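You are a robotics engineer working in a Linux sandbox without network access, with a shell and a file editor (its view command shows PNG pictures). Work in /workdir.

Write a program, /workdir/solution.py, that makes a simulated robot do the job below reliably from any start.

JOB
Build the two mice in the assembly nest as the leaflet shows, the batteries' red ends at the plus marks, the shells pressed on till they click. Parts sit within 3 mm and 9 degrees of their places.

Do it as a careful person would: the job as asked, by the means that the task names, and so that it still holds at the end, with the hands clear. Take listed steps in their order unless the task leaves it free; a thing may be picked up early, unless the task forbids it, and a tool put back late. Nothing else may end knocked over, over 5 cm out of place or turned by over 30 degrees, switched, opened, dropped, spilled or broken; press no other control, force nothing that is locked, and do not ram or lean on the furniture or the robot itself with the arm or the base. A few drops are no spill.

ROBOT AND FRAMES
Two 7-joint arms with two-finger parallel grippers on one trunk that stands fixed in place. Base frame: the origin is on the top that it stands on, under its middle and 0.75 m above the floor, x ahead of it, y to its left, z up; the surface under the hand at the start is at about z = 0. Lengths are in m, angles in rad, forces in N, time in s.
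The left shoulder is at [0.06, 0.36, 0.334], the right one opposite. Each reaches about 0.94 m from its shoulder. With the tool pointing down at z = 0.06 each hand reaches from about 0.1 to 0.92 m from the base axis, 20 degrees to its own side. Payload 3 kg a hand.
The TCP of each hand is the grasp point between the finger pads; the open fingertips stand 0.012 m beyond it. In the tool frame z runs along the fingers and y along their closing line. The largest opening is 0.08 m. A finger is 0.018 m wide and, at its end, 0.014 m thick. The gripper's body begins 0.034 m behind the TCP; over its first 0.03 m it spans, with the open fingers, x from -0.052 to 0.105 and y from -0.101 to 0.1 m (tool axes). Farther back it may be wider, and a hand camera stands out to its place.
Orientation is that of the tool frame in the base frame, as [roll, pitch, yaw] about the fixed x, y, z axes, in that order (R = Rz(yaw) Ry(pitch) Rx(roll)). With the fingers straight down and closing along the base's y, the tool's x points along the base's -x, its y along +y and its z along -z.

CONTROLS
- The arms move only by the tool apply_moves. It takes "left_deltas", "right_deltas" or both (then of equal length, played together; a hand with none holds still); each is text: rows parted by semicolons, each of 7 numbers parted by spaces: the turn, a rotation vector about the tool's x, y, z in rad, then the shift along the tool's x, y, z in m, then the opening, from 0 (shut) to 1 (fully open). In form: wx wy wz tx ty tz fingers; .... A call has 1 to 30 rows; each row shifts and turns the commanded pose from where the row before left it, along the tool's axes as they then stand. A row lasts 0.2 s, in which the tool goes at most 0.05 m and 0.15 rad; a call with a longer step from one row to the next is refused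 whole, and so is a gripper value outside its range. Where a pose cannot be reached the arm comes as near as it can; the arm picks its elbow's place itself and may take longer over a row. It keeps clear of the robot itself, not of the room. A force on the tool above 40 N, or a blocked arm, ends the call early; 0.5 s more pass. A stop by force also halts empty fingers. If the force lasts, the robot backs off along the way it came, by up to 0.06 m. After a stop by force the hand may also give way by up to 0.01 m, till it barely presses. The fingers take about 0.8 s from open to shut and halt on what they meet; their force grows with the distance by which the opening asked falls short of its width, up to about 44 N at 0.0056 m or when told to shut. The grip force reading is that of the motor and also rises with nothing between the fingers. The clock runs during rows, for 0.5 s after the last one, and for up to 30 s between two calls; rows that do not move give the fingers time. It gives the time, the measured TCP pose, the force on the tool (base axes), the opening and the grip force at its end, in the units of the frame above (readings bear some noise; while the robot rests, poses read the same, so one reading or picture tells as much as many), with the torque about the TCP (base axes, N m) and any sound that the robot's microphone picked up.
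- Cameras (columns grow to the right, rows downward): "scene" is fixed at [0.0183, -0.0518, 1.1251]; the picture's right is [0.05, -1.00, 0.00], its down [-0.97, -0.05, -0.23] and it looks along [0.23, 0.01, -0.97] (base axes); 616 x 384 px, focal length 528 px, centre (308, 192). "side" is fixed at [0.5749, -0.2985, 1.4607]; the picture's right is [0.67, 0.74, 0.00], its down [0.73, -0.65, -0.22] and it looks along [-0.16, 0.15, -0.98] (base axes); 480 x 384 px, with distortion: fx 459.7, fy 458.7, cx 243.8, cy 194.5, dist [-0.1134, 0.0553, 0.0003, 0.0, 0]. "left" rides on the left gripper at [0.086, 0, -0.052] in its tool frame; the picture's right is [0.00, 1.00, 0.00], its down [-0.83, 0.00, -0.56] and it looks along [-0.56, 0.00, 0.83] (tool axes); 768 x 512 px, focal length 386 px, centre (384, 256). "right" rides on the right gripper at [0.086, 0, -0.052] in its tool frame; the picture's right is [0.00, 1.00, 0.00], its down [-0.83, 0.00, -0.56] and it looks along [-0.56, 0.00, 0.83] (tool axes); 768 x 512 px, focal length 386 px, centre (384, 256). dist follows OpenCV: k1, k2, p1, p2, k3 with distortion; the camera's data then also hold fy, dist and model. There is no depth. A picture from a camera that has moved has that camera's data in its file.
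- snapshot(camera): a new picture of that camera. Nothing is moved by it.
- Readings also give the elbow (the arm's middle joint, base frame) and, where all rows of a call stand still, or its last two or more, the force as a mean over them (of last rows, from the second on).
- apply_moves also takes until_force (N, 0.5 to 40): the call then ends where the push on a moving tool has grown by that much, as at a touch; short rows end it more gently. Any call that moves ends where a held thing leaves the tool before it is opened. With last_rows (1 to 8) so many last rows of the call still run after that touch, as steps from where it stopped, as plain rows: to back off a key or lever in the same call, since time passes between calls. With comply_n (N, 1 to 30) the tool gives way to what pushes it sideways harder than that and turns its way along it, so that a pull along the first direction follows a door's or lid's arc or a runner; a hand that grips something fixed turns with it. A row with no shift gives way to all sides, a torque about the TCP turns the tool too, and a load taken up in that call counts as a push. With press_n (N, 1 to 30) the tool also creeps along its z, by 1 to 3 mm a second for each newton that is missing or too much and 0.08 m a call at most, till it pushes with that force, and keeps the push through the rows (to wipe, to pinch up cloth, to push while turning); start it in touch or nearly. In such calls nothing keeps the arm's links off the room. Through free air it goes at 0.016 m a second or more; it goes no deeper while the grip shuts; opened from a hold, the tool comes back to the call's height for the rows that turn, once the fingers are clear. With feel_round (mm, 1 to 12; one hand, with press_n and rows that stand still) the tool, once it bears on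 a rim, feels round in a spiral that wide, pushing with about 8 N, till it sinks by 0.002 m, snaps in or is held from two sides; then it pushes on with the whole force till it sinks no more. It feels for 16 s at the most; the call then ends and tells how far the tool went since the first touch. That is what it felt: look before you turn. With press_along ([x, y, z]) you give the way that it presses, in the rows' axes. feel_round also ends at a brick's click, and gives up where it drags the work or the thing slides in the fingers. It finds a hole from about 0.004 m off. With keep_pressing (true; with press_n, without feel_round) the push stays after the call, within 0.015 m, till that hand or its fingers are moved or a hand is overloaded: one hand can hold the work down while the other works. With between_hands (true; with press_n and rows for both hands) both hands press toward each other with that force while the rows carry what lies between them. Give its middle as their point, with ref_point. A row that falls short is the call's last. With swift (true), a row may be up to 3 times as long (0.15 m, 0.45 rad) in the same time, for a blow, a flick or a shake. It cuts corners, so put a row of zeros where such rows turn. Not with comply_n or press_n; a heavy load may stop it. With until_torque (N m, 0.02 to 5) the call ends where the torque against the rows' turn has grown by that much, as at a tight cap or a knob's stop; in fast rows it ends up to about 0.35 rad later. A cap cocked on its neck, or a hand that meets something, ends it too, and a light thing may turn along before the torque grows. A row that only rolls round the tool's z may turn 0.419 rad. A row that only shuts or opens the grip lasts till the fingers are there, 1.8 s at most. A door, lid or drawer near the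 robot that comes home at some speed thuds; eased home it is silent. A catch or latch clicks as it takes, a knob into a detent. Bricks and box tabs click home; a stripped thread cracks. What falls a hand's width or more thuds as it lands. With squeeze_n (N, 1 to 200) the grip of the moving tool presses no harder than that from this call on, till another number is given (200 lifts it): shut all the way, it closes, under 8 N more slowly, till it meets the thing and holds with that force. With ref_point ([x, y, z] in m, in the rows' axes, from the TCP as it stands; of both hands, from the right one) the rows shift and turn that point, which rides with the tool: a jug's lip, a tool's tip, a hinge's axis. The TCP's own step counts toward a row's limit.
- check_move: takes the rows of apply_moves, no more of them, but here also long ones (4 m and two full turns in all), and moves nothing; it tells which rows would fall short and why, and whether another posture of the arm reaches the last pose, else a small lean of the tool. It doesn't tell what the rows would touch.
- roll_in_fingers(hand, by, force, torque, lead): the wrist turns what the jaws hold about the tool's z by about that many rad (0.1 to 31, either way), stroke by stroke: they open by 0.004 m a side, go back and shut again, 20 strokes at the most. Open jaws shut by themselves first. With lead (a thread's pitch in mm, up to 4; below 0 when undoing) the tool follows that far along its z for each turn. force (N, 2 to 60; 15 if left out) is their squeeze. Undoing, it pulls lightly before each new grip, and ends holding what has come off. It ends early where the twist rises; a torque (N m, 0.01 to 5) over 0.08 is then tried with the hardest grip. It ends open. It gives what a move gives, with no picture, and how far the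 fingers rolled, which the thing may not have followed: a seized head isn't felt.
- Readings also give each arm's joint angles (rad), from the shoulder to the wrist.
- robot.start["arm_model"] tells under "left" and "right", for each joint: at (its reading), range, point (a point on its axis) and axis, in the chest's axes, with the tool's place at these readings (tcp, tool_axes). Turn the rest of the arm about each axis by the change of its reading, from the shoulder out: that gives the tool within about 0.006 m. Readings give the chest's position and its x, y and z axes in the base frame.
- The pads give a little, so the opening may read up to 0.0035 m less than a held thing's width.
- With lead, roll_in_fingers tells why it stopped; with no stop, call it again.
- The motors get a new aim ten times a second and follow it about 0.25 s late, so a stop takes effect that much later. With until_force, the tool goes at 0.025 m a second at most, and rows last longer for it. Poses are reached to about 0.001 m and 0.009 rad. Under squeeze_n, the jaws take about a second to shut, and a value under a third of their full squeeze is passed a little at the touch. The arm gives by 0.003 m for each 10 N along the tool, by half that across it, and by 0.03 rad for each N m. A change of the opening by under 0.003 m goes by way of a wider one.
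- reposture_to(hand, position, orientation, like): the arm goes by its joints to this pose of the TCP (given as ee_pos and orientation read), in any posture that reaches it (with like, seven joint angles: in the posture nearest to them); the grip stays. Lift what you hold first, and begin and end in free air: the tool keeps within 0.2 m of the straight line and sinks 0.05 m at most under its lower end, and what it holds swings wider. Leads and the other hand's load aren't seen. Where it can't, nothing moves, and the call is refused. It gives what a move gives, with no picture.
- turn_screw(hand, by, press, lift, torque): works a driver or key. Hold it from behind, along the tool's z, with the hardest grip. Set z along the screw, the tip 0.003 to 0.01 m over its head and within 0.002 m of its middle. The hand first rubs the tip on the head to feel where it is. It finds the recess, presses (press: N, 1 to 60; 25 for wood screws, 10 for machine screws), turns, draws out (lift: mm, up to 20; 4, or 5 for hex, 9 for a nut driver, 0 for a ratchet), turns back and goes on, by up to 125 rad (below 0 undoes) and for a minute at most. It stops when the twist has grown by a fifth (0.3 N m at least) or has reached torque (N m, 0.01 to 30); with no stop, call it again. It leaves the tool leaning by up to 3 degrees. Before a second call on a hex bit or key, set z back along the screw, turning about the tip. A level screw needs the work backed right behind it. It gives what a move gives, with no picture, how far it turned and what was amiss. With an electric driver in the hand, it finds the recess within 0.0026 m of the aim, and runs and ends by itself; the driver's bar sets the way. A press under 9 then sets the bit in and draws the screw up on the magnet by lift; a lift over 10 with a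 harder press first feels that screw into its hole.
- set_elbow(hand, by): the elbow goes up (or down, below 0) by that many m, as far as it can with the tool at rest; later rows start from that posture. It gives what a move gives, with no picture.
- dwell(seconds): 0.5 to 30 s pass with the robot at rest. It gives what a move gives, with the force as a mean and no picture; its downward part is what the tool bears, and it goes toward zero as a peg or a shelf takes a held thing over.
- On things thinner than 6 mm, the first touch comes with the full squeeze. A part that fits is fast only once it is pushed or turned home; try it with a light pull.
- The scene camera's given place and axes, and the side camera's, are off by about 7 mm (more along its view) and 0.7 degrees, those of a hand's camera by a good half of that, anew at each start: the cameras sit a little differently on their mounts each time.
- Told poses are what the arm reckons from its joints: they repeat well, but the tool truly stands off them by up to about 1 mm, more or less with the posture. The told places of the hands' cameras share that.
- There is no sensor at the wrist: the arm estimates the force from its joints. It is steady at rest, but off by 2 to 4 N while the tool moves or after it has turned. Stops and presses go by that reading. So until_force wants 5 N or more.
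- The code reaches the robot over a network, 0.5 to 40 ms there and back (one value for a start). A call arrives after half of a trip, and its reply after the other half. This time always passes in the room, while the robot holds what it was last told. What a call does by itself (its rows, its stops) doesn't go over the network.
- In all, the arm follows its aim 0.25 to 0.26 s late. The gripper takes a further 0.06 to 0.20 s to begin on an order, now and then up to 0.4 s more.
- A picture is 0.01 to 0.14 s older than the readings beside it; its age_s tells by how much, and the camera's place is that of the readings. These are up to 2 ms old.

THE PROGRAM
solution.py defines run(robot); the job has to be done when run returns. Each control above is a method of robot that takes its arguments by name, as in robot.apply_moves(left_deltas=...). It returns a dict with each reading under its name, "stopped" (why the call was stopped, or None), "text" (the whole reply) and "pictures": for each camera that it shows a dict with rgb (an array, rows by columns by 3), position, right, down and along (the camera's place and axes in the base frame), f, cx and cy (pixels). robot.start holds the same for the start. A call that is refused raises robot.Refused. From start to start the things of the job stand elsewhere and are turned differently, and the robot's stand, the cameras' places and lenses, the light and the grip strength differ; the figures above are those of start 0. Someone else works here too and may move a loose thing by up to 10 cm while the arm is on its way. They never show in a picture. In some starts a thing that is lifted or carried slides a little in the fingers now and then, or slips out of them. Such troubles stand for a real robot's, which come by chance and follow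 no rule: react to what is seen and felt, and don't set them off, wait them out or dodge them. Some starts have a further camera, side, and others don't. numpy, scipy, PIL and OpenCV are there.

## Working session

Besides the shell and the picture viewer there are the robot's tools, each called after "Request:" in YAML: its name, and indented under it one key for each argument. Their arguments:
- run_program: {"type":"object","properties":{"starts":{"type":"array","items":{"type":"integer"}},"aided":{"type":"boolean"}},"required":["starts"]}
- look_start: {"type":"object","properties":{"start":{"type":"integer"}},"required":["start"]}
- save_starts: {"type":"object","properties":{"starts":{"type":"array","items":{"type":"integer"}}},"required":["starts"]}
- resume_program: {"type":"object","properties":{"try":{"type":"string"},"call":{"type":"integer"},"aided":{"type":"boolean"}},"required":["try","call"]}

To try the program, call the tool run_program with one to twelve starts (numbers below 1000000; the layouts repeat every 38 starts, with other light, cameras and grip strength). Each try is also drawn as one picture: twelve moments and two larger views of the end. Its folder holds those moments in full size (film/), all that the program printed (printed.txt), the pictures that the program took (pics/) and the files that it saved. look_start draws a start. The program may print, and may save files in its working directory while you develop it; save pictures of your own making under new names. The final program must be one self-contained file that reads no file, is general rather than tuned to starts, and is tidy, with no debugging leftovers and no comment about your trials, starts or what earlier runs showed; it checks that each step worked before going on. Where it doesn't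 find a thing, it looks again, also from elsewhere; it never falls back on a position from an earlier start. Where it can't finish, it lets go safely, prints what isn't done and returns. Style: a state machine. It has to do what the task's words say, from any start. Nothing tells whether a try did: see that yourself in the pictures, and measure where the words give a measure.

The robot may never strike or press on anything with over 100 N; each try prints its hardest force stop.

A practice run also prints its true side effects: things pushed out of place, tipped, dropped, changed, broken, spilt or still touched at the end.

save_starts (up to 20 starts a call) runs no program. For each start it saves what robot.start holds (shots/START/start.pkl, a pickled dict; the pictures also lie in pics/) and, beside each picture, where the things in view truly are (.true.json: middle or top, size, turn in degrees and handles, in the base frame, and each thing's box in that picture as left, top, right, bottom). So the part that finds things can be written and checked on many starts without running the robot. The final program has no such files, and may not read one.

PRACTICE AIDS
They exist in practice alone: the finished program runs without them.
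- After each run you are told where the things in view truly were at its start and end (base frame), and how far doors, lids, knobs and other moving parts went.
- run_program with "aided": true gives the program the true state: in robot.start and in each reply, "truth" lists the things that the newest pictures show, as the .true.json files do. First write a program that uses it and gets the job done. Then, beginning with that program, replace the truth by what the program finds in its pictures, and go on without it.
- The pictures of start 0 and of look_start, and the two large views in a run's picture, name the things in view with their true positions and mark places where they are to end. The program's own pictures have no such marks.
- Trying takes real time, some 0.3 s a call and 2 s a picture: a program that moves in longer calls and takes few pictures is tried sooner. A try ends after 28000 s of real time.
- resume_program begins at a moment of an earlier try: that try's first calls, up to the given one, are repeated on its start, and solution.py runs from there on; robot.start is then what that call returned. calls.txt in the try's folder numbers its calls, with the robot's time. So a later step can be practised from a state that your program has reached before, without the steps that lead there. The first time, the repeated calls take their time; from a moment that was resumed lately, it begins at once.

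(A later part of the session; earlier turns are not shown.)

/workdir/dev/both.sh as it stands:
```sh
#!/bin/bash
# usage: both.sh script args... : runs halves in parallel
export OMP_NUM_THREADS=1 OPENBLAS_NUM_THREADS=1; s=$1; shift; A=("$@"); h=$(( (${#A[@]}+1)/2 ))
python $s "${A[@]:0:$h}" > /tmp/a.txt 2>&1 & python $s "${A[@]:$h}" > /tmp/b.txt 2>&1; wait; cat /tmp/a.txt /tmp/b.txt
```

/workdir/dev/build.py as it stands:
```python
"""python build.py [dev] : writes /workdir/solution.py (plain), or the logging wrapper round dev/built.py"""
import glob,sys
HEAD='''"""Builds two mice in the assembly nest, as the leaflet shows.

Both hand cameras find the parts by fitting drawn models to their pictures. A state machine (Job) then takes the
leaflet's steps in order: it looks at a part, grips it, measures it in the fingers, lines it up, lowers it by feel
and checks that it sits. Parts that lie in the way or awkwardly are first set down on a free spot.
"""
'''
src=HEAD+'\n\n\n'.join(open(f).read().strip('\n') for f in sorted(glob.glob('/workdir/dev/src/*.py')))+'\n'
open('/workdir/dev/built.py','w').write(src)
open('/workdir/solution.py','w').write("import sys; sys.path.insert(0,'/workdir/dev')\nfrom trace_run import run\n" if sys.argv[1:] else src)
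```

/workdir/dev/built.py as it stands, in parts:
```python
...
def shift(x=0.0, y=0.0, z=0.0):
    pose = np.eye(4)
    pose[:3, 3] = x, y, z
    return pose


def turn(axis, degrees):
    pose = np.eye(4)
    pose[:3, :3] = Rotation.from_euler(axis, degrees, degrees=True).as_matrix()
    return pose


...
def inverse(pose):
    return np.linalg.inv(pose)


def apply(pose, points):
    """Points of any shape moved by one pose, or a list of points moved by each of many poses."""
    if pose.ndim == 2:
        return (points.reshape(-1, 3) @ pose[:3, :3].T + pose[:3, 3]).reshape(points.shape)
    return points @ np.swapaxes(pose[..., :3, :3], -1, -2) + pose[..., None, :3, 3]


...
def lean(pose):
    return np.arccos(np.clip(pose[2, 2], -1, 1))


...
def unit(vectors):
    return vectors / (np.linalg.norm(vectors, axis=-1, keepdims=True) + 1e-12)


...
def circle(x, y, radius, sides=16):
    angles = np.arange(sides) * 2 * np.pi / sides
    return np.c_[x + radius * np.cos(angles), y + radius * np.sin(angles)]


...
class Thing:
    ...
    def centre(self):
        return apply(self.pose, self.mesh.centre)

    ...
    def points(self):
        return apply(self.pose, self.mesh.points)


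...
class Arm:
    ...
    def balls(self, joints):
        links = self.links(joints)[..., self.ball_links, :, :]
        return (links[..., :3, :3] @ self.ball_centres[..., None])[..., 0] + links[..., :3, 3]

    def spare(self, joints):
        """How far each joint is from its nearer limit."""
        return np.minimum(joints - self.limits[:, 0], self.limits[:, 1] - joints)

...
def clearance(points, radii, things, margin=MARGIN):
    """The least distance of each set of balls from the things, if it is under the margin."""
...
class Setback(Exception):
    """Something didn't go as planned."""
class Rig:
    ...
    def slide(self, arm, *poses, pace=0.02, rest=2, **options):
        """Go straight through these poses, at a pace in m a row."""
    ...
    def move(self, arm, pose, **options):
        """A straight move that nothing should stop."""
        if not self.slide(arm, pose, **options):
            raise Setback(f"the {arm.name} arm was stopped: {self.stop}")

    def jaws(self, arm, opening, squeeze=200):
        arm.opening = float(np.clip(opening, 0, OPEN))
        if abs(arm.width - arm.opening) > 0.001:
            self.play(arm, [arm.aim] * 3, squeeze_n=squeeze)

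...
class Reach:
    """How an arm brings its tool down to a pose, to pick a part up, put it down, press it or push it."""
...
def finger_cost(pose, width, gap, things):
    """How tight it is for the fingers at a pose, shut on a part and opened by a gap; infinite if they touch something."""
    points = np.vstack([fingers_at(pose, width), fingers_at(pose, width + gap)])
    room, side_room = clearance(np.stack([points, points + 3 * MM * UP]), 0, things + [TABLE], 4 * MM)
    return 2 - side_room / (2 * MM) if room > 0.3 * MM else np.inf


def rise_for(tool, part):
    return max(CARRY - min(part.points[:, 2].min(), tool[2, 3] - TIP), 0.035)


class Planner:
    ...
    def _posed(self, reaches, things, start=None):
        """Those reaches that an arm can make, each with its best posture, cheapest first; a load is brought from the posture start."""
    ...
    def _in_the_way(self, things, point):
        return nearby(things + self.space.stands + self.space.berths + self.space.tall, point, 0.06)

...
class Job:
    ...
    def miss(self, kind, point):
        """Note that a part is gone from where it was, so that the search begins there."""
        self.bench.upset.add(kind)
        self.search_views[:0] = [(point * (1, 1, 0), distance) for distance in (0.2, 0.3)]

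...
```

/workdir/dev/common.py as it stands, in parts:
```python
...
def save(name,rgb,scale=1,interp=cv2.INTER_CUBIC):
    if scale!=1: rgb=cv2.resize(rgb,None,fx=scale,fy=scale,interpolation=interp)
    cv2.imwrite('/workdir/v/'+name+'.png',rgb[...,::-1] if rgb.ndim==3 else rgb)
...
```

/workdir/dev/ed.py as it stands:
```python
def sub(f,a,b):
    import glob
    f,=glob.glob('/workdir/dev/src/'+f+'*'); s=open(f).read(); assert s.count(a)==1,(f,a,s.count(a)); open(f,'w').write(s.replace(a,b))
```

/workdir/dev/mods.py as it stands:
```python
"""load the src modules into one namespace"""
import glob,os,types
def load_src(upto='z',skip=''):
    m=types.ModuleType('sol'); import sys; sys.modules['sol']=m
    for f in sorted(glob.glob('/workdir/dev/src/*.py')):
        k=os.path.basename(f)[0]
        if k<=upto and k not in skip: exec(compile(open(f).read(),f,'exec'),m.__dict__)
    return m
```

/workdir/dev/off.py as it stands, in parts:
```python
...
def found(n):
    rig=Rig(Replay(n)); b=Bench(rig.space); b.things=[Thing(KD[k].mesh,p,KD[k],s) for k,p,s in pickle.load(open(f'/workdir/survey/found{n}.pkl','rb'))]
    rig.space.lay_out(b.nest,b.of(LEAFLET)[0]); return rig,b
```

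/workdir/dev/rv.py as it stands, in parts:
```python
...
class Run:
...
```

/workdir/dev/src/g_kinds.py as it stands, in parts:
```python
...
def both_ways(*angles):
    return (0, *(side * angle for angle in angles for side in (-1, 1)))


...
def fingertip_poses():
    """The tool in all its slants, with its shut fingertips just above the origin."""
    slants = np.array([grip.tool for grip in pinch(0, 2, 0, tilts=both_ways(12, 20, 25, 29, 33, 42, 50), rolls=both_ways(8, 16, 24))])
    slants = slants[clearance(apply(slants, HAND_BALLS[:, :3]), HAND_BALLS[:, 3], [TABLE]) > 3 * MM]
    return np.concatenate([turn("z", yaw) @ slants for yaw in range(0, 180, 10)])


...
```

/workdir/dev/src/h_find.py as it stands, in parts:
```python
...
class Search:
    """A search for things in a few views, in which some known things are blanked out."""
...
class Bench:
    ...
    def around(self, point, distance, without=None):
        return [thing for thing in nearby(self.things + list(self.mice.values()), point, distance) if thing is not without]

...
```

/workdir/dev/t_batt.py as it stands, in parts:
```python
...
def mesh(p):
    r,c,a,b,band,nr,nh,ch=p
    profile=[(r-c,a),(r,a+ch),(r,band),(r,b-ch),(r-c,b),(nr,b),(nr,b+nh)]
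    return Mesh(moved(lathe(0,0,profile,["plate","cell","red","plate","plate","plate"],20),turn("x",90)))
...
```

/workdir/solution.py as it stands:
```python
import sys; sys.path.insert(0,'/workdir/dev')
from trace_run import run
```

```bash
cd /workdir/dev; cat > /tmp/t.py <<'EOF'
import sys; sys.path.insert(0,'/workdir/dev')
from rv import *
R=Run('27,17'); rig,b=found(17); a=rig.arms[1]
for k in range(431,436):
    c=R.calls[k]; r=c[2]; q=np.array(r['right_joint angles']); print(k+1,q,np.array(r['right_elbow'])*1e3,r['right_orientation'],r['right_wrist_torque'],a.spare(q).min().round(2))
    B=a.balls(q); 
    for nm,th in (('table',[TABLE]),('fixed',rig.space.fixed),('leaf',rig.space.tall)):
        d=np.array([clearance(B[i:i+1],a.radii[i:i+1],th,.2) for i in range(9,len(B))]); print('    ',nm,d.argmin()+9,round(d.min()*1e3),end='')
    print()
print(R.calls[434][1]); print(R.calls[434][2]['text'][:600])
EOF
OMP_NUM_THREADS=1 python /tmp/t.py
```

```text
432 [-0.15  0.68  0.15  2.19 -0.08 -0.22 -0.15] [ 320.1 -388.1  529. ] [-3.14, 0.508, -2.965] [-0.02, 0.05, 0.16] 0.36
     table 28 41     fixed 29 9     leaf 25 8
433 [-0.14  0.76  0.13  2.15 -0.08 -0.26 -0.15] [ 336.  -387.1  507. ] [-3.14, 0.508, -2.965] [0.19, -0.1, -0.07] 0.31
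     table 28 12     fixed 29 9     leaf 25 9
434 [-0.25  0.69  0.19  2.35 -0.06 -0.39 -0.24] [ 320.1 -409.8  525.1] [3.141, 0.51, -2.967] [-0.01, 0.21, -0.2] 0.19
     table 28 11     fixed 29 69     leaf 25 30
435 [-0.24  0.69  0.19  2.35 -0.06 -0.38 -0.24] [ 320.9 -408.1  525. ] [-3.14, 0.506, -2.965] [-0.1, 0.06, -0.1] 0.2
     table 28 11     fixed 29 67     leaf 25 28
436 [-0.3   0.49  0.25  2.43 -0.07 -0.26 -0.21] [ 275.  -406.   575.1] [-3.14, 0.508, -2.965] [-0.15, 0.09, -0.15] 0.32
     table 28 81     fixed 29 67     leaf 25 28
{'right_deltas': '0.0000000 -0.0000000 -0.0000000 -0.0051652 0.0010600 0.0028631 0.3118507'}
time_s: 758.6
left_ee_pos: [0.3995, 0.3602, 0.6002]
left_orientation: [3.141, 0.0, -3.138]
left_force: [0.0, -0.9, -0.1]
left_wrist_torque: [0.14, -0.14, 0.03]
left_width: 0.0796
left_grip_force: 0.1
left_joint angles: [0.003, -0.585, -0.002, 1.936, -0.002, 1.789, 0.005]
left_elbow: [-0.0449, 0.361, 0.6429]
right_ee_pos: [0.6235, -0.3652, 0.015]
right_orientation: [-3.14, 0.506, -2.965]
right_force: [-0.5, -0.4, -0.5]
right_wrist_torque: [-0.1, 0.06, -0.1]
right_width: 0.0248
right_grip_force: 0.1
right_joint angles: [-0.244, 0.695, 0.192, 2.349, -0.056, -0.38, -0.244]
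right_elbow: [0.3209, -0
```

```bash
cd /workdir/dev; cat > e1.py <<'EOF'
from ed import sub
sub('i_','''            reaches += [Reach(arm, pose, rise_for(pose, part), cost + costs[k] + self.spoilt[arm, angle], gap, push=push)
                        for arm in self.space.arms if np.isfinite(cost)]
''','''            if np.isfinite(cost) and clearance(apply(pose, HAND_BALLS[:, :3]), HAND_BALLS[:, 3], [part]) > 0.008:
                reaches += [Reach(arm, pose, rise_for(pose, part), cost + costs[k] + self.spoilt[arm, angle], gap, push=push)
                            for arm in self.space.arms]
''')
sub('j_','''        rig.move(arm, shift(*-0.006 * unit(way)) @ arm.aim, rest=0)
''','''        rig.slide(arm, shift(*-0.004 * unit(way)) @ arm.aim, pace=0.002, rest=0, until_force=8)
''')
sub('j_','''            self.bench.things.remove(self.part)
            self.bench.ghosts.append(self.part)
            self.miss(self.part.kind, point)
            raise''','''            self.dismiss(self.part)
            raise''')
sub('j_','''    def search(self):
''','''    def dismiss(self, part):
        """Forget a part that seems to have been something else."""
        self.bench.things.remove(part)
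        self.bench.ghosts.append(part)
        self.miss(part.kind, part.centre)

    def search(self):
''')
sub('j_','''            rig.jaws(arm, opening)
            raise Setback(f"the fingers shut''','''            rig.jaws(arm, opening)
            if width < 0.002 and part.kind in self.bench.upset:
                self.dismiss(part)
            raise Setback(f"the fingers shut''')
EOF
python e1.py; cat > t_top.py <<'EOF'
"""top view of a found layout round a point: n,x,y"""
from off import *
n,x,y=map(int,sys.argv[1].split(',')); rig,b=found(n); K=2.5; im=np.full((800,800,3),255,np.uint8)
f=lambda P:np.c_[400-(P[:,1]*1e3-y)*K,400-(P[:,0]*1e3-x)*K].astype(np.int32)
for t in b.things+rig.space.stands+rig.space.berths:
    for s in t.mesh.solids: cv2.polylines(im,[cv2.convexHull(f(apply(t.pose,s)))],True,(0,0,200) if t in b.parts else (90,90,90),1)
    if t.kind: cv2.putText(im,t.kind.name,tuple(map(int,f(t.centre[None])[0])),0,.45,(200,0,0))
for a in rig.arms: cv2.circle(im,tuple(map(int,f(a.shoulder[None])[0])),int(107*K),(0,160,0))
save('rv',im)
EOF
python t_top.py 33,178,399
```

```text
(no output)
```

View /workdir/v/rv.png

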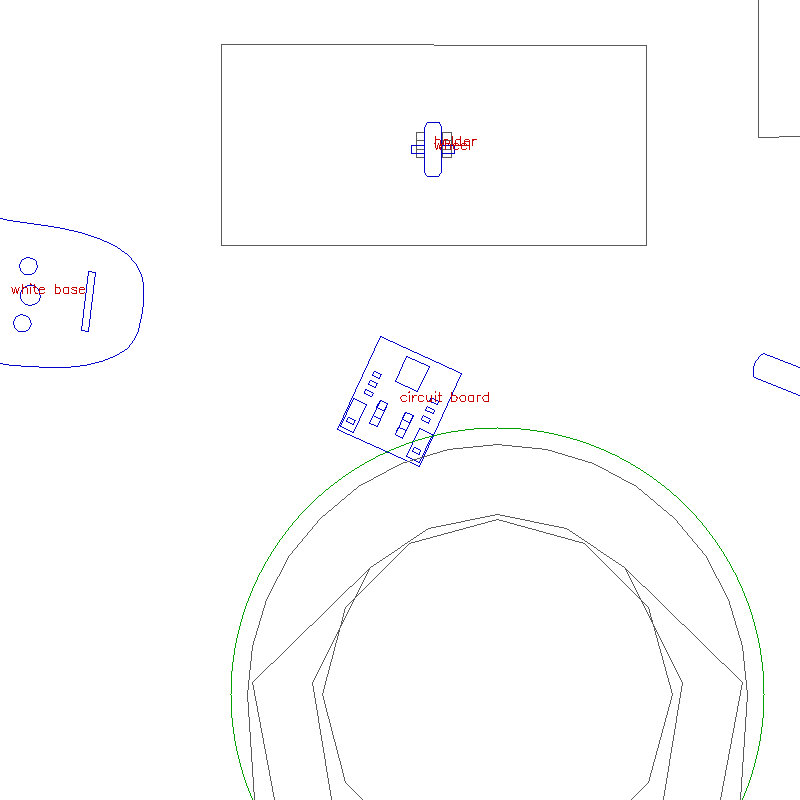

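```bash
cd /workdir/dev; cat > /tmp/t.py <<'EOF'
import sys; sys.path.insert(0,'/workdir/dev')
from off import *
rig,b=found(33); P=Planner(rig.space,b); self=P
for a in rig.arms: a.joints=a.rest
part=min(b.of(BOARD),key=lambda t:np.linalg.norm(t.centre[:2]-(.178,.399)))
for k in BASES.values(): b.things.remove(b.of(k)[0])
others=b.around(part.centre,.3,part)
for L in (.065,.04):
  for angle in (80,90,100,110,120,260,280,300):
    frame = shift(*part.centre[:2], max(part.points[:, 2].min(), 0)) @ turn("z", angle)
    outline, way = apply(inverse(frame), part.points), frame[:3, 0]
    close, breadth, push = self._in_the_way(others, part.centre), np.ptp(outline[:, 1]), shift(*way * L)
    poses = np.concatenate([shift(outline[:, 0].min() - 0.012, side * breadth) @ fingertip_poses() for side in both_ways(0.2, 0.36)])
    poses = frame @ poses
    balls, room = apply(poses, HAND_BALLS[:, :3]), np.full(len(poses), 0.01); cnt=[]
    for share, thing in itertools.product((0, 1, 0.5), close + self.space.fixed):
        free = room > 0
        room[free] = np.minimum(room[free], clearance(balls[free] + share * push[:3, 3], HAND_BALLS[:, 3], [thing], 0.01))
    ok=np.flatnonzero(room>0.003); fc=[k for k in ok if np.isfinite(max(finger_cost(shift(*way*L*s)@poses[k],0,0,close) for s in (0,.5,1)))]
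    R=P._posed([Reach(a,poses[k],.06,0,0,push=push) for k in fc for a in rig.arms],others)
    print(L,angle,len(poses),len(ok),len(fc),len(R),[(round(r.cost,1),(r.pose[:3,3]*1e3).round(),int(180-lean(r.pose)/DEG)) for r in R[:2]],[t.kind.name for t in close if t.kind])
EOF
OMP_NUM_THREADS=1 python /tmp/t.py
```

```text
0.065 80 15300 0 0 0 [] ['holder', 'wheel']
0.065 90 15300 0 0 0 [] ['holder', 'wheel']
0.065 100 15300 7 7 2 [(np.float64(4.5), array([203., 368.,  18.]), 19), (np.float64(4.7), array([203., 365.,  15.]), 20)] ['holder', 'wheel']
0.065 110 15300 26 26 8 [(np.float64(3.9), array([208., 373.,  18.]), 19), (np.float64(3.9), array([208., 370.,  17.]), 21)] ['holder', 'wheel']
0.065 120 15300 47 47 10 [(np.float64(4.0), array([212., 378.,  18.]), 19), (np.float64(4.2), array([212., 376.,  17.]), 21)] ['holder', 'wheel']
0.065 260 15300 0 0 0 [] ['holder', 'wheel']
0.065 280 15300 17 17 0 [] ['holder', 'wheel']
0.065 300 15300 55 55 4 [(np.float64(3.5), array([175., 445.,  17.]), 42), (np.float64(3.6), array([174., 447.,  18.]), 44)] ['holder', 'wheel']
0.04 80 15300 0 0 0 [] ['holder', 'wheel']
0.04 90 15300 1 1 1 [(np.float64(5.7), array([198., 359.,  18.]), 19)] ['holder', 'wheel']
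0.04 100 15300 9 9 2 [(np.float64(4.5), array([203., 368.,  18.]), 19), (np.float64(4.7), array([203., 365.,  15.]), 20)] ['holder', 'wheel']
0.04 110 15300 29 29 10 [(np.float64(3.8), array([211., 366.,  18.]), 25), (np.float64(4.1), array([209., 373.,  18.]), 19)] ['holder', 'wheel']
0.04 120 15300 48 48 12 [(np.float64(2.5), array([215., 371.,  18.]), 29), (np.float64(4.1), array([213., 377.,  16.]), 14)] ['holder', 'wheel']
0.04 260 15300 18 18 0 [] ['holder', 'wheel']
0.04 280 15300 62 62 2 [(np.float64(3.3), array([191., 442.,  17.]), 42), (np.float64(3.3), array([191., 444.,  18.]), 44)] ['holder', 'wheel']
0.04 300 15300 80 80 12 [(np.float64(3.5), array([176., 445.,  17.]), 42), (np.float64(3.5), array([176., 444.,  17.]), 42)] ['holder', 'wheel']
```

```bash
cd /workdir/dev; cat > e1.py <<'EOF'
from ed import sub
sub('i_','''        for k in np.argsort(costs - 400 * room)[:40]:
''','''        for k in sorted(np.flatnonzero(room > 0), key=lambda k: costs[k] - 400 * room[k])[:60]:
''')
EOF
python e1.py; V=1 ./both.sh t_plan.py 33 17
```

```text
33 33s nest ~bat:l g1.5 c7.5 blubas:r g0.0 c0.2 ~whibas:l g0.9 c8.0 whibas:l g0.0 c0.8 cirboa:l g0.0 c0.7 SHOVE circuit board [-32.  56.] gap0 tilt25 c6.8 ~cirboa:l g4.8 c13.7 cirboa:r g0.0 c0.3 whe:l g0.0 c0.2 whe:r g0.4 c4.4 bat:l g0.0 c0.9 ~bat:r g2.1 c8.6 bat:r g0.0 c1.5 rec:l g0.0 c0.5 ~rec:l g1.7 c8.4 rec:r g0.0 c0.2 whibutshe:r g0.0 c0.9 blubutshe:l g0.0 c1.0 blubatcov:r g0.0 c2.1 whibatcov:l g0.0 c2.6
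17 13s nest ~cirboa:l g0.6 c7.9 nest ~bat:l g0.0 c6.0 blubas:r g0.0 c1.1 whibas:r g0.4 c5.3 cirboa:l g0.0 c0.2 cirboa:l g0.0 c0.3 whe:r g0.0 c0.2 whe:l g0.0 c0.8 bat:l g0.0 c0.2 bat:r g0.0 c0.9 rec:l g0.0 c0.1 rec:r g0.0 c0.4 ~whibutshe:r g3.6 c11.2 whibutshe:l g0.0 c1.0 SHOVE blue button shell [-61. -22.] gap0 tilt34 c3.4 blubutshe:r g0.0 c1.1 whibatcov:l g0.0 c2.1 blubatcov:r g0.0 c2.4
```

```bash
cd /workdir/dev; python build.py dev
```

```text
(no output)
```

Request:
run_program:
  starts: [380,381,386,387,33,9,24,30]
  aided: true

```text
start 380: the program ran to its end; ended at 2514 s after 939 calls; force stops 0; side effects: none; picture: runs/028_start380/film.png
truly, at the start (base frame, m): white mouse base middle [0.372, 0.159, 0.008], turned -90.0 degrees; circuit board middle [0.494, 0.323, 0.009], turned 12.0 degrees; scroll wheel middle [0.185, 0.135, 0.026], turned -83.0 degrees; red-tipped battery middle [0.59, 0.208, 0.005], turned 135.0 degrees; small receiver middle [0.257, 0.092, 0.009], turned 69.0 degrees; blue mouse base middle [0.151, -0.046, 0.008], turned 172.0 degrees; circuit board middle [0.352, -0.063, 0.017], turned 95.0 degrees; scroll wheel middle [0.202, -0.278, 0.026], turned -93.0 degrees; red-tipped battery middle [0.457, -0.506, 0.005], turned -18.0 degrees; small receiver middle [0.235, -0.154, 0.009], turned -171.0 degrees; white button shell middle [0.334, 0.269, 0.015], turned 136.0 degrees; white battery cover middle [0.372, 0.398, 0.015], turned -150.0 degrees; blue button shell middle [0.365, -0.253, 0.015], turned -14.0 degrees; blue battery cover middle [0.214, -0.473, 0.015], turned 1.0 degrees; leaflet middle [0.613, -0.057, 0.133], turned -92.0 degrees; parts holder middle [0.201, -0.278, 0.014],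 turned -93.0 degrees
truly, at the end (base frame, m): white mouse base middle [0.366, -0.005, 0.028], turned -90.0 degrees; circuit board middle [0.386, -0.115, 0.039], turned -93.0 degrees; scroll wheel middle [0.393, -0.005, 0.045], turned -90.0 degrees; red-tipped battery middle [0.35, -0.006, 0.033], turned -90.0 degrees; small receiver middle [0.331, -0.006, 0.037], turned 90.0 degrees; blue mouse base middle [0.366, -0.114, 0.028], turned -91.0 degrees; circuit board middle [0.385, -0.005, 0.039], turned -90.0 degrees; scroll wheel middle [0.394, -0.115, 0.045], turned -91.0 degrees; red-tipped battery middle [0.35, -0.114, 0.033], turned -92.0 degrees; small receiver middle [0.331, -0.113, 0.037], turned -92.0 degrees; white button shell middle [0.393, -0.005, 0.043], turned -91.0 degrees; white battery cover middle [0.34, -0.005, 0.042], turned -90.0 degrees; blue button shell middle [0.393, -0.115, 0.042], turned -91.0 degrees; blue battery cover middle [0.352, -0.065, 0.029], turned 55.0 degrees
[81] Setback in GRASP: the blue base doesn't show where it lay
[102] Setback in ALIGN: TEST drop of the blue base
[125] Setback in ALIGN: the blue base has shifted in the fingers
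[156] Setback in ALIGN: TEST drop of the circuit board
[232] Setback in ALIGN: TEST drop of the wheel
[937] Setback in EXAMINE: what seemed to be a blue battery cover doesn't look like one from close by
[939] Not built in: the blue mouse's blue battery cover | real 3885s wait 2259s

start 381: the program ran to its end; ended at 1887 s after 618 calls; force stops 1, the hardest at 40 N; side effects: none; picture: runs/028_start381/film.png
truly, at the start (base frame, m): white mouse base middle [0.431, 0.248, 0.008], turned -75.0 degrees; circuit board middle [0.25, 0.345, 0.022], turned 163.0 degrees; scroll wheel middle [0.228, 0.265, 0.026], turned -116.0 degrees; red-tipped battery middle [0.507, 0.361, 0.005], turned -24.0 degrees; small receiver middle [0.312, 0.501, 0.009], turned 120.0 degrees; blue mouse base middle [0.224, -0.009, 0.008], turned 68.0 degrees; circuit board middle [0.269, 0.004, 0.021], turned 64.0 degrees; scroll wheel middle [0.408, -0.213, 0.026], turned -92.0 degrees; red-tipped battery middle [0.499, -0.358, 0.005], turned -83.0 degrees; small receiver middle [0.476, 0.143, 0.009], turned 115.0 degrees; white button shell middle [0.407, 0.359, 0.015], turned -82.0 degrees; white battery cover middle [0.37, 0.492, 0.015], turned -102.0 degrees; blue button shell middle [0.559, -0.181, 0.015], turned -60.0 degrees; blue battery cover middle [0.142, -0.207, 0.015], turned 171.0 degrees; leaflet middle [0.619, 0.09, 0.133], turned -90.0 degrees; parts holder middle [0.408, -0.213, 0.014], turned -92.0 degrees
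truly, at the end (base frame, m): white mouse base middle [0.365, 0.145, 0.028], turned -89.0 degrees; circuit board middle [0.385, 0.145, 0.039], turned -89.0 degrees; scroll wheel middle [0.353, 0.269, 0.008], turned 68.0 degrees; red-tipped battery middle [0.349, 0.144, 0.033], turned -90.0 degrees; small receiver middle [0.271, 0.085, 0.004], turned 66.0 degrees; blue mouse base middle [0.366, 0.034, 0.028], turned -88.0 degrees; circuit board middle [0.386, 0.035, 0.039], turned -88.0 degrees; scroll wheel middle [0.394, 0.036, 0.045], turned -88.0 degrees; red-tipped battery middle [0.35, 0.034, 0.033], turned -88.0 degrees; small receiver middle [0.331, 0.033, 0.037], turned 92.0 degrees; white button shell middle [0.407, 0.359, 0.015], turned -82.0 degrees; white battery cover middle [0.37, 0.492, 0.015], turned -102.0 degrees; blue button shell middle [0.559, -0.181, 0.015], turned -60.0 degrees; blue battery cover middle [0.142, -0.207, 0.015], turned 171.0 degrees
[80] Setback in GRASP: the white base doesn't show where it lay
[100] Setback in ALIGN: TEST drop of the white base
[222] Setback in ALIGN: TEST drop of the circuit board
[265] Setback in ALIGN: TEST drop of the wheel
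[338] Setback in ALIGN: TEST drop of the wheel
[616] Setback in EXAMINE: what seemed to be a receiver doesn't look like one from close by
[618] Not built in: the white mouse's receiver, the white mouse's white button shell, the blue mouse's blue button s | real 3028s wait 1577s

start 386: the program ran to its end; ended at 2639 s after 1094 calls; force stops 0; side effects: none; picture: runs/028_start386/film.png
truly, at the start (base frame, m): white mouse base middle [0.374, 0.257, 0.008], turned -78.0 degrees; circuit board middle [0.168, 0.143, 0.009], turned 43.0 degrees; scroll wheel middle [0.232, 0.273, 0.026], turned -94.0 degrees; red-tipped battery middle [0.388, 0.056, 0.013], turned -130.0 degrees; small receiver middle [0.403, 0.404, 0.009], turned -131.0 degrees; blue mouse base middle [0.197, -0.18, 0.008], turned -52.0 degrees; circuit board middle [0.287, 0.134, 0.017], turned -128.0 degrees; scroll wheel middle [0.328, -0.242, 0.026], turned -83.0 degrees; red-tipped battery middle [0.397, -0.426, 0.005], turned 143.0 degrees; small receiver middle [0.443, -0.305, 0.009], turned 126.0 degrees; white button shell middle [0.338, 0.363, 0.015], turned 172.0 degrees; white battery cover middle [0.504, 0.376, 0.015], turned 101.0 degrees; blue button shell middle [0.23, 0.007, 0.015], turned -169.0 degrees; blue battery cover middle [0.465, -0.23, 0.015], turned -170.0 degrees; leaflet middle [0.604, 0.073, 0.133], turned -93.0 degrees; parts holder middle [0.328, -0.242, 0.014], turned -83.0 degrees
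truly, at the end (base frame, m): white mouse base middle [0.364, 0.096, 0.028], turned -89.0 degrees; circuit board middle [0.383, 0.097, 0.039], turned -89.0 degrees; scroll wheel middle [0.391, 0.096, 0.045], turned -89.0 degrees; red-tipped battery middle [0.348, 0.096, 0.033], turned -89.0 degrees; small receiver middle [0.331, -0.015, 0.037], turned 91.0 degrees; blue mouse base middle [0.366, -0.015, 0.028], turned -90.0 degrees; circuit board middle [0.386, -0.015, 0.039], turned -90.0 degrees; scroll wheel middle [0.394, -0.015, 0.045], turned -89.0 degrees; red-tipped battery middle [0.351, -0.015, 0.033], turned -90.0 degrees; small receiver middle [0.329, 0.096, 0.037], turned 90.0 degrees; white button shell middle [0.391, 0.096, 0.042], turned -89.0 degrees; white battery cover middle [0.338, 0.096, 0.042], turned -90.0 degrees; blue button shell middle [0.393, -0.015, 0.042], turned -90.0 degrees; blue battery cover middle [0.34, -0.015, 0.042], turned -90.0 degrees
[91] Setback in ALIGN: TEST drop of the white base
[194] Setback in ALIGN: TEST drop of the circuit board
[291] Setback in ALIGN: TEST drop of the wheel
[337] Setback in ALIGN: TEST drop of the wheel
[348] Setback in GRASP: the wheel doesn't show where it lay
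[988] Setback in ALIGN: TEST drop of the white battery cover
[1094] Both mice are built. | real 3891s wait 2433s

start 387: the program ran to its end; ended at 529 s after 279 calls; force stops 0; side effects: none; picture: runs/028_start387/film.png
truly, at the start (base frame, m): white mouse base middle [0.422, -0.202, 0.008], turned -114.0 degrees; circuit board middle [0.306, -0.162, 0.021], turned -63.0 degrees; scroll wheel middle [0.28, -0.115, 0.026], turned -90.0 degrees; red-tipped battery middle [0.398, -0.359, 0.013], turned 79.0 degrees; small receiver middle [0.13, -0.198, 0.009], turned 90.0 degrees; blue mouse base middle [0.409, -0.632, 0.008], turned -156.0 degrees; circuit board middle [0.226, -0.628, 0.016], turned -162.0 degrees; scroll wheel middle [0.283, -0.604, 0.026], turned -89.0 degrees; red-tipped battery middle [0.279, -0.795, 0.005], turned 141.0 degrees; small receiver middle [0.302, -0.732, 0.009], turned 7.0 degrees; white button shell middle [0.377, -0.046, 0.015], turned -63.0 degrees; white battery cover middle [0.447, 0.043, 0.015], turned -173.0 degrees; blue button shell middle [0.55, -0.738, 0.015], turned -9.0 degrees; blue battery cover middle [0.122, -0.673, 0.015], turned 149.0 degrees; leaflet middle [0.616, -0.364, 0.133], turned -91.0 degrees; parts holder middle [0.28, -0.115, 0.014], turned -90.0 degrees
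truly, at the end (base frame, m): white mouse base middle [0.366, -0.305, 0.028], turned -90.0 degrees; circuit board middle [0.344, -0.227, 0.007], turned -120.0 degrees; scroll wheel middle [0.28, -0.115, 0.026], turned -90.0 degrees; red-tipped battery middle [0.479, -0.079, 0.005], turned 135.0 degrees; small receiver middle [0.13, -0.198, 0.009], turned 90.0 degrees; blue mouse base middle [0.366, -0.415, 0.028], turned -90.0 degrees; circuit board middle [0.386, -0.415, 0.039], turned -90.0 degrees; scroll wheel middle [0.283, -0.604, 0.026], turned -89.0 degrees; red-tipped battery middle [0.279, -0.795, 0.005], turned 141.0 degrees; small receiver middle [0.302, -0.732, 0.009], turned 7.0 degrees; white button shell middle [0.377, -0.046, 0.015], turned -63.0 degrees; white battery cover middle [0.447, 0.043, 0.015], turned -173.0 degrees; blue button shell middle [0.55, -0.738, 0.015], turned -9.0 degrees; blue battery cover middle [0.122, -0.673, 0.015], turned 149.0 degrees
[65] Setback in ALIGN: TEST drop of the white base
[139] Setback in ALIGN: TEST drop of the circuit board
[146] Setback in EXAMINE: what seemed to be a circuit board doesn't look like one from close by
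[156] Setback in EXAMINE: what seemed to be a circuit board doesn't look like one from close by
[218] Setback in EXAMINE: what seemed to be a circuit board doesn't look like one from close by
[279] Not built in: the white mouse's circuit board, the white mouse's wheel, the blue mouse's wheel, the white mous | real 786s wait 517s

start 33: the program ran to its end; ended at 592 s after 317 calls; force stops 0; side effects: none; picture: runs/028_start33/film.png
truly, at the start (base frame, m): white mouse base middle [0.223, 0.554, 0.008], turned 174.0 degrees; circuit board middle [0.178, 0.399, 0.009], turned 65.0 degrees; scroll wheel middle [0.28, 0.385, 0.026], turned -90.0 degrees; red-tipped battery middle [0.187, 0.236, 0.005], turned 69.0 degrees; small receiver middle [0.603, 0.413, 0.009], turned -52.0 degrees; blue mouse base middle [0.516, -0.228, 0.008], turned -153.0 degrees; circuit board middle [0.139, -0.091, 0.009], turned -70.0 degrees; scroll wheel middle [0.215, -0.103, 0.026], turned -77.0 degrees; red-tipped battery middle [0.444, 0.036, 0.013], turned 88.0 degrees; small receiver middle [0.377, -0.316, 0.009], turned 68.0 degrees; white button shell middle [0.258, 0.176, 0.015], turned -86.0 degrees; white battery cover middle [0.421, 0.533, 0.015], turned 144.0 degrees; blue button shell middle [0.346, -0.027, 0.015], turned -53.0 degrees; blue battery cover middle [0.384, -0.144, 0.015], turned 69.0 degrees; leaflet middle [0.586, 0.136, 0.133], turned -86.0 degrees; parts holder middle [0.28, 0.385, 0.014], turned -90.0 degrees
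truly, at the end (base frame, m): white mouse base middle [0.365, 0.195, 0.028], turned -90.0 degrees; circuit board middle [0.15, 0.448, 0.009], turned 58.0 degrees; scroll wheel middle [0.28, 0.385, 0.026], turned -90.0 degrees; red-tipped battery middle [0.187, 0.236, 0.005], turned 69.0 degrees; small receiver middle [0.603, 0.413, 0.009], turned -52.0 degrees; blue mouse base middle [0.365, 0.086, 0.028], turned -90.0 degrees; circuit board middle [0.384, 0.086, 0.039], turned -90.0 degrees; scroll wheel middle [0.215, -0.103, 0.026], turned -77.0 degrees; red-tipped battery middle [0.199, 0.06, 0.005], turned 136.0 degrees; small receiver middle [0.377, -0.316, 0.009], turned 68.0 degrees; white button shell middle [0.258, 0.176, 0.015], turned -86.0 degrees; white battery cover middle [0.421, 0.533, 0.015], turned 144.0 degrees; blue button shell middle [0.346, -0.027, 0.015], turned -53.0 degrees; blue battery cover middle [0.384, -0.144, 0.015], turned 69.0 degrees
[62] Setback in ALIGN: the blue base has shifted in the fingers
[183] Setback in SHOVE: the fingers met something beside the circuit board
[199] Setback in SHOVE: the fingers met something beside the circuit board
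[216] Setback in SHOVE: the fingers met something beside the circuit board
[230] Setback in SHOVE: the fingers met something beside the circuit board
[312] Setback in SHOVE: the fingers met something beside the circuit board
[317] Not built in: the white mouse's circuit board, the white mouse's wheel, the blue mouse's wheel, the white mous | real 763s wait 560s

start 9: the program ran to its end; ended at 855 s after 475 calls; force stops 0; side effects: none; picture: runs/028_start9/film.png
truly, at the start (base frame, m): white mouse base middle [0.303, 0.241, 0.008], turned -59.0 degrees; circuit board middle [0.276, 0.454, 0.009], turned -105.0 degrees; scroll wheel middle [0.148, 0.172, 0.026], turned -107.0 degrees; red-tipped battery middle [0.177, -0.119, 0.005], turned -41.0 degrees; small receiver middle [0.222, 0.051, 0.009], turned 123.0 degrees; blue mouse base middle [0.436, -0.142, 0.008], turned -75.0 degrees; circuit board middle [0.164, -0.189, 0.009], turned -146.0 degrees; scroll wheel middle [0.273, -0.201, 0.026], turned -93.0 degrees; red-tipped battery middle [0.385, -0.25, 0.005], turned -121.0 degrees; small receiver middle [0.286, -0.098, 0.004], turned -52.0 degrees; white button shell middle [0.517, 0.332, 0.015], turned 71.0 degrees; white battery cover middle [0.503, 0.433, 0.015], turned -179.0 degrees; blue button shell middle [0.464, -0.261, 0.015], turned 83.0 degrees; blue battery cover middle [0.218, -0.024, 0.015], turned 31.0 degrees; leaflet middle [0.608, -0.001, 0.133], turned -90.0 degrees; parts holder middle [0.273, -0.201, 0.014], turned -93.0 degrees
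truly, at the end (base frame, m): white mouse base middle [0.366, 0.095, 0.028], turned -90.0 degrees; circuit board middle [0.385, 0.095, 0.039], turned -90.0 degrees; scroll wheel middle [0.393, 0.095, 0.045], turned -90.0 degrees; red-tipped battery middle [0.349, -0.015, 0.033], turned -90.0 degrees; blue mouse base middle [0.365, -0.015, 0.028], turned -90.0 degrees; circuit board middle [0.384, -0.015, 0.039], turned -90.0 degrees; scroll wheel middle [0.391, -0.015, 0.045], turned -89.0 degrees; red-tipped battery middle [0.35, 0.095, 0.033], turned -90.0 degrees; small receiver middle [0.33, -0.015, 0.037], turned 90.0 degrees; white button shell middle [0.393, 0.095, 0.042], turned -90.0 degrees; white battery cover middle [0.34, 0.095, 0.042], turned -90.0 degrees; blue button shell middle [0.392, -0.015, 0.042], turned -90.0 degrees; blue battery cover middle [0.338, -0.015, 0.042], turned -90.0 degrees
[354] Setback in CHECK: the receiver doesn't seem to sit in its place
[475] Both mice are built. | real 1200s wait 914s

start 24: the program ran to its end; ended at 1233 s after 559 calls; force stops 0; side effects: none; picture: runs/028_start24/film.png
truly, at the start (base frame, m): white mouse base middle [0.38, 0.306, 0.008], turned 61.0 degrees; circuit board middle [0.322, 0.291, 0.013], turned 169.0 degrees; scroll wheel middle [0.23, 0.335, 0.026], turned -90.0 degrees; red-tipped battery middle [0.015, 0.2, 0.005], turned 91.0 degrees; small receiver middle [0.264, 0.454, 0.009], turned 119.0 degrees; blue mouse base middle [0.375, -0.094, 0.008], turned 122.0 degrees; circuit board middle [0.315, -0.141, 0.012], turned 4.0 degrees; scroll wheel middle [0.231, -0.124, 0.026], turned -83.0 degrees; red-tipped battery middle [0.14, -0.06, 0.005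], turned 152.0 degrees; small receiver middle [0.383, -0.251, 0.009], turned 162.0 degrees; white button shell middle [0.197, 0.085, 0.015], turned -55.0 degrees; white battery cover middle [0.467, 0.468, 0.015], turned -7.0 degrees; blue button shell middle [0.416, -0.194, 0.015], turned 7.0 degrees; blue battery cover middle [0.269, -0.292, 0.015], turned -140.0 degrees; leaflet middle [0.56, 0.083, 0.133], turned -89.0 degrees; parts holder middle [0.23, -0.124, 0.014], turned -83.0 degrees
truly, at the end (base frame, m): white mouse base middle [0.316, 0.145, 0.028], turned -89.0 degrees; circuit board middle [0.336, 0.145, 0.039], turned -89.0 degrees; scroll wheel middle [0.344, 0.145, 0.045], turned -89.0 degrees; red-tipped battery middle [0.301, 0.144, 0.033], turned -89.0 degrees; blue mouse base middle [0.316, 0.035, 0.028], turned -91.0 degrees; circuit board middle [0.335, 0.035, 0.039], turned -91.0 degrees; scroll wheel middle [0.343, 0.034, 0.045], turned -90.0 degrees; red-tipped battery middle [0.3, 0.036, 0.033], turned -91.0 degrees; small receiver middle [0.281, 0.036, 0.037], turned -90.0 degrees; white button shell middle [0.344, 0.145, 0.041], turned -91.0 degrees; white battery cover middle [0.29, 0.144, 0.042], turned -90.0 degrees; blue button shell middle [0.343, 0.035, 0.041], turned -92.0 degrees; blue battery cover middle [0.29, 0.036, 0.042], turned -92.0 degrees
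[216] Setback in GRASP: the right arm has no clear way
[219] Setback in GRASP: the right arm has no clear way
[224] Setback in GRASP: the right arm has no clear way
[232] Setback in EXAMINE: the right arm was stopped: it fell short
[234] Setback in EXAMINE: the left arm has no clear way
[408] Setback in GRASP: the right arm was stopped: stopped in row 6 (right hand): the held thing left the tool; the 
[559] Both mice are built. | real 1890s wait 1165s

start 30: the program ran to its end; ended at 1419 s after 482 calls; force stops 0; side effects: none; picture: runs/028_start30/film.png
truly, at the start (base frame, m): white mouse base middle [0.356, 0.16, 0.008], turned -93.0 degrees; circuit board middle [0.41, 0.174, 0.014], turned -59.0 degrees; scroll wheel middle [0.232, 0.245, 0.026], turned -96.0 degrees; red-tipped battery middle [0.173, 0.05, 0.005], turned 178.0 degrees; small receiver middle [0.046, 0.232, 0.009], turned 51.0 degrees; blue mouse base middle [0.22, -0.469, 0.008], turned -66.0 degrees; circuit board middle [0.418, -0.112, 0.009], turned 166.0 degrees; scroll wheel middle [0.224, -0.265, 0.026], turned -116.0 degrees; red-tipped battery middle [0.15, -0.066, 0.005], turned -132.0 degrees; white button shell middle [0.361, 0.3, 0.015], turned -71.0 degrees; white battery cover middle [0.322, 0.398, 0.015], turned 128.0 degrees; blue button shell middle [0.535, -0.383, 0.015], turned -134.0 degrees; blue battery cover middle [0.389, -0.221, 0.015], turned -129.0 degrees; leaflet middle [0.552, -0.006, 0.133], turned -88.0 degrees; parts holder middle [0.224, -0.265, 0.014], turned -116.0 degrees; parts holder middle [0.232, 0.245, 0.014], turned -96.0 degrees
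truly, at the end (base frame, m): white mouse base middle [0.323, 0.029, 0.033], turned -102.0 degrees; circuit board middle [0.341, 0.024, 0.045], turned -104.0 degrees; scroll wheel middle [0.347, 0.022, 0.052], turned -104.0 degrees; red-tipped battery middle [0.307, 0.032, 0.036], turned -102.0 degrees; small receiver middle [0.036, 0.198, 0.009], turned -107.0 degrees; blue mouse base middle [0.315, -0.066, 0.028], turned -90.0 degrees; circuit board middle [0.335, -0.066, 0.039], turned -90.0 degrees; scroll wheel middle [0.343, -0.066, 0.045], turned -90.0 degrees; red-tipped battery middle [0.299, -0.066, 0.033], turned -90.0 degrees; white button shell middle [0.361, 0.3, 0.015], turned -71.0 degrees; white battery cover middle [0.322, 0.398, 0.015], turned 128.0 degrees; blue button shell middle [0.535, -0.383, 0.015], turned -134.0 degrees; blue battery cover middle [0.389, -0.221, 0.015], turned -129.0 degrees
[40] Setback in ALIGN: the white base has shifted in the fingers
[342] Setback in GRASP: the right arm was stopped: it fell short
[365] Setback in GRASP: the fingers shut to 0.0 mm on the receiver
[382] Setback in GRASP: the receiver doesn't show where it lay
[385] Setback in EXAMINE: the receiver isn't where it was
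[479] Setback in EXAMINE: the receiver isn't where it was
[482] Not built in: the white mouse's receiver, the white mouse's white button shell, the blue mouse's blue button s | real 2336s wait 1162s
```

```bash
cd /workdir/dev
awk '/LET FALL wheel/{c++} c>=1' ../runs/028_start381/trace.txt | grep -v "^CHOOSE\|^RECOVER" | cut -c1-190 | head -75
```

```text
   LET FALL wheel [ 421.2 -106.   100. ] 0.0
>> Setback in ALIGN: TEST drop of the wheel
SEARCH call 266 t 704 
   found holder 1.12; wheel 0.71 pic 53
EXAMINE call 270 t 735 wheel
   refit blue base [ 1.2 -0.4  0.   0.3  0.1 -0.4] 0.54 pic 54 truth-est [-1.   0.9 -6. ] tilt 0/1
   found wheel 0.89 pic 54
PLAN call 272 t 768 wheel
   pick right grip 0 cost 0.0 total 0.4 gap 12 [ 422.5 -105.6   10.7] ['white', 'blue'] [0.6 0.2 0.  2.6 0.  0.4 0.7] truth-est [-0.5  0.6 -0.7] tilt 9/0
GRASP call 272 t 769 wheel
   refit wheel [-0.3 -0.2 -0.  -0.   0.   0.1] 0.55 pic 55 truth-est [-0.2  0.7 -0.7] tilt 9/0
INSPECT call 280 t 781 wheel
   grip [-0.1  0.  -0. ] [ 0.  -0.1 -0. ] moved 0.1 score 0.08 w 5.8 pic 56 truth-est [-0.5  0.9 -0. ] tilt 9/0
   put None cost 0.1 [ 408.  -213.7   41.2] [0.4 0.  0.  2.8 0.  0.3 0.4]
ALIGN call 281 t 783 wheel
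   grip [ 0.6 -0.1  0.5] [-0.5 -0.   0.3] moved 0.8 score 0.66 w 5.8 pic 57 truth-est [0.4 0.6 0.8] tilt 9/1
   refit holder [-0.2  0.3 -0.3 -0.  -0.1  0.1] 0.51 pic 57 truth-est [-0.1  0.4  0.1] tilt 0/0
LOWER call 284 t 788 wheel
   lowered [ 0.5 -0.5 -0.3 -0.1  0.1  0.2] F [0.5 2.1 0.3] []
RELEASE call 286 t 792 wheel
EXAMINE call 290 t 796 wheel
   found holder 1.11; wheel 1.11 pic 58
PLAN call 294 t 813 wheel
   pick left grip 21 cost 2.0 total 19.5 gap 12 [ 407.7 -213.8   22.5] ['white', 'blue'] [ 1.3  1.1 -0.3  0.9 -0.   1.7 -0.5] truth-est [0.3 0.8 3.5] tilt 9/0
GRASP call 294 t 813 wheel
   refit wheel [-0.1 -1.1  0.1  0.  -0.  -0.3] 0.76 pic 59 truth-est [0.4 1.8 3.4] tilt 9/0
INSPECT call 305 t 828 wheel
   grip [ 0.4 -0.2 -0.1] [ 0.   0.2 -0. ] moved 0.4 score 0.55 w 20.0 pic 60 truth-est [-0.1  1.2  3.6] tilt 10/0
   put blue cost 0.9 [393.4  28.2  52.2] [ 1.6  0.6 -0.7  2.1 -0.   1.  -0.7]
ALIGN call 306 t 831 wheel
   grip [ 0.1 -0.  -0.3] [-0.   1.5  0.1] moved 0.3 score 0.62 w 20.0 pic 61 truth-est [0.  1.1 2.8] tilt 10/2
   refit blue base [-0.   0.1  0.   0.1 -0.1 -0.1] 0.57 pic 61 truth-est [-0.9  0.8 -6. ] tilt 0/1
LOWER call 311 t 839 wheel
   lowered [-1.6 -0.   2.4  0.3  0.2 -0.1] F [-0.3  0.3  1.2] []
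RELEASE call 313 t 844 wheel
CHECK call 315 t 846 wheel
   refit blue base [ 0.2  0.1 -0.1 -0.4  0.3  0.3] 0.61 pic 62 truth-est [-1.2  0.7 -5.9] tilt 0/1
   refit wheel [-0.1  0.6 -0.1  0.2  0.   0. ] 0.68 pic 62 truth-est [-0.4  0.1  0.2] tilt 9/1
>> The blue mouse has its wheel.
EXAMINE call 318 t 849 wheel
   found holder 1.20; wheel 1.08 pic 63
PLAN call 325 t 875 wheel
   pick right grip 1 cost 0.0 total 1.5 gap 12 [228.  265.3  26. ] ['white'] [ 0.9  0.7  0.4  1.8 -0.4  0.7 -1.1] truth-est [ 0.  -0.3 -0. ] tilt 9/0
GRASP call 325 t 875 wheel
   refit wheel [-0.2 -0.3  0.  -0.   0.  -0.1] 0.70 pic 64 truth-est [ 0.4 -0.2 -0. ] tilt 9/0
INSPECT call 334 t 888 wheel
   grip [-0.  0.  0.] [-0.   0.1  0.1] moved 0.1 score 0.61 w 5.8 pic 65 truth-est [0.5 0.  0.5] tilt 9/0
   put white cost 0.6 [393.6 144.9  60.6] [ 0.6  0.6  0.4  2.  -0.4  0.7 -1.9]
ALIGN call 335 t 890 wheel
   LET FALL wheel [376.6 161.9  98.3] 0.0
>> Setback in ALIGN: TEST drop of the wheel
SEARCH call 339 t 895 
   found wheel 1.19; receiver 1.48 pic 66
EXAMINE call 343 t 909 wheel
   refit white base [ 0.3  0.5  1.   0.1  0.2 -0.3] 0.51 pic 67 truth-est [-0.8 -0.4 -6.7] tilt 0/0
   found wheel 1.23; receiver 1.49 pic 67
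PLAN call 345 t 925 wheel
   shove right [-61.1  22.2   0. ] [397.9 214.4  18.4] [-0.2 -0.4 -0.9] 0.0
SHOVE call 345 t 941 wheel
EXAMINE call 355 t 966 wheel
   found holder 1.33; wheel 0.90 pic 68
>> The white mouse has its wheel.
EXAMINE call 359 t 984 battery
   found battery 1.56 pic 69
PLAN call 365 t 1000 battery
   pick right grip 0 cost 0.0 total 0.3 gap 12 [ 498.5 -358.2    5.1] ['white', 'blue'] [ 0.   0.2 -0.   2.6  0.   0.3 -1.7] truth-est [ 0.5  0.2 -0.1] tilt 0/0
GRASP call 365 t 1001 battery
   refit battery [ 0.3  0.3 -0.1 -0.2 -0.  -0. ] 0.78 pic 70 truth-est [ 0.2 -0.1  0. ] tilt 0/0
INSPECT call 374 t 1018 battery
   grip [ 0.1  0.1 -0. ] [ 0.   0.1 -0.2] moved 0.1 score 0.64 w 9.4 pic 71 truth-est [ 0.6 -0.5  0.2] tilt 0/0
   put blue cost 0.3 [350.4  34.3  48.7] [ 0.9  0.3  0.   2.4  0.   0.4 -0.6]
ALIGN call 375 t 1020 battery
   grip [ 0.2  0.  -0.1] [ 0.   0.2 -0.2] moved 0.2 score 0.61 w 9.4 pic 72 truth-est [0.3 0.1 0.6] tilt 1/1
   refit blue base [-0.6 -0.3  0.1  0.1 -0.1  1.1] 0.38 pic 72 truth-est [ -0.6   1.  -10.2] tilt 0/1
LOWER call 380 t 1033 battery
```

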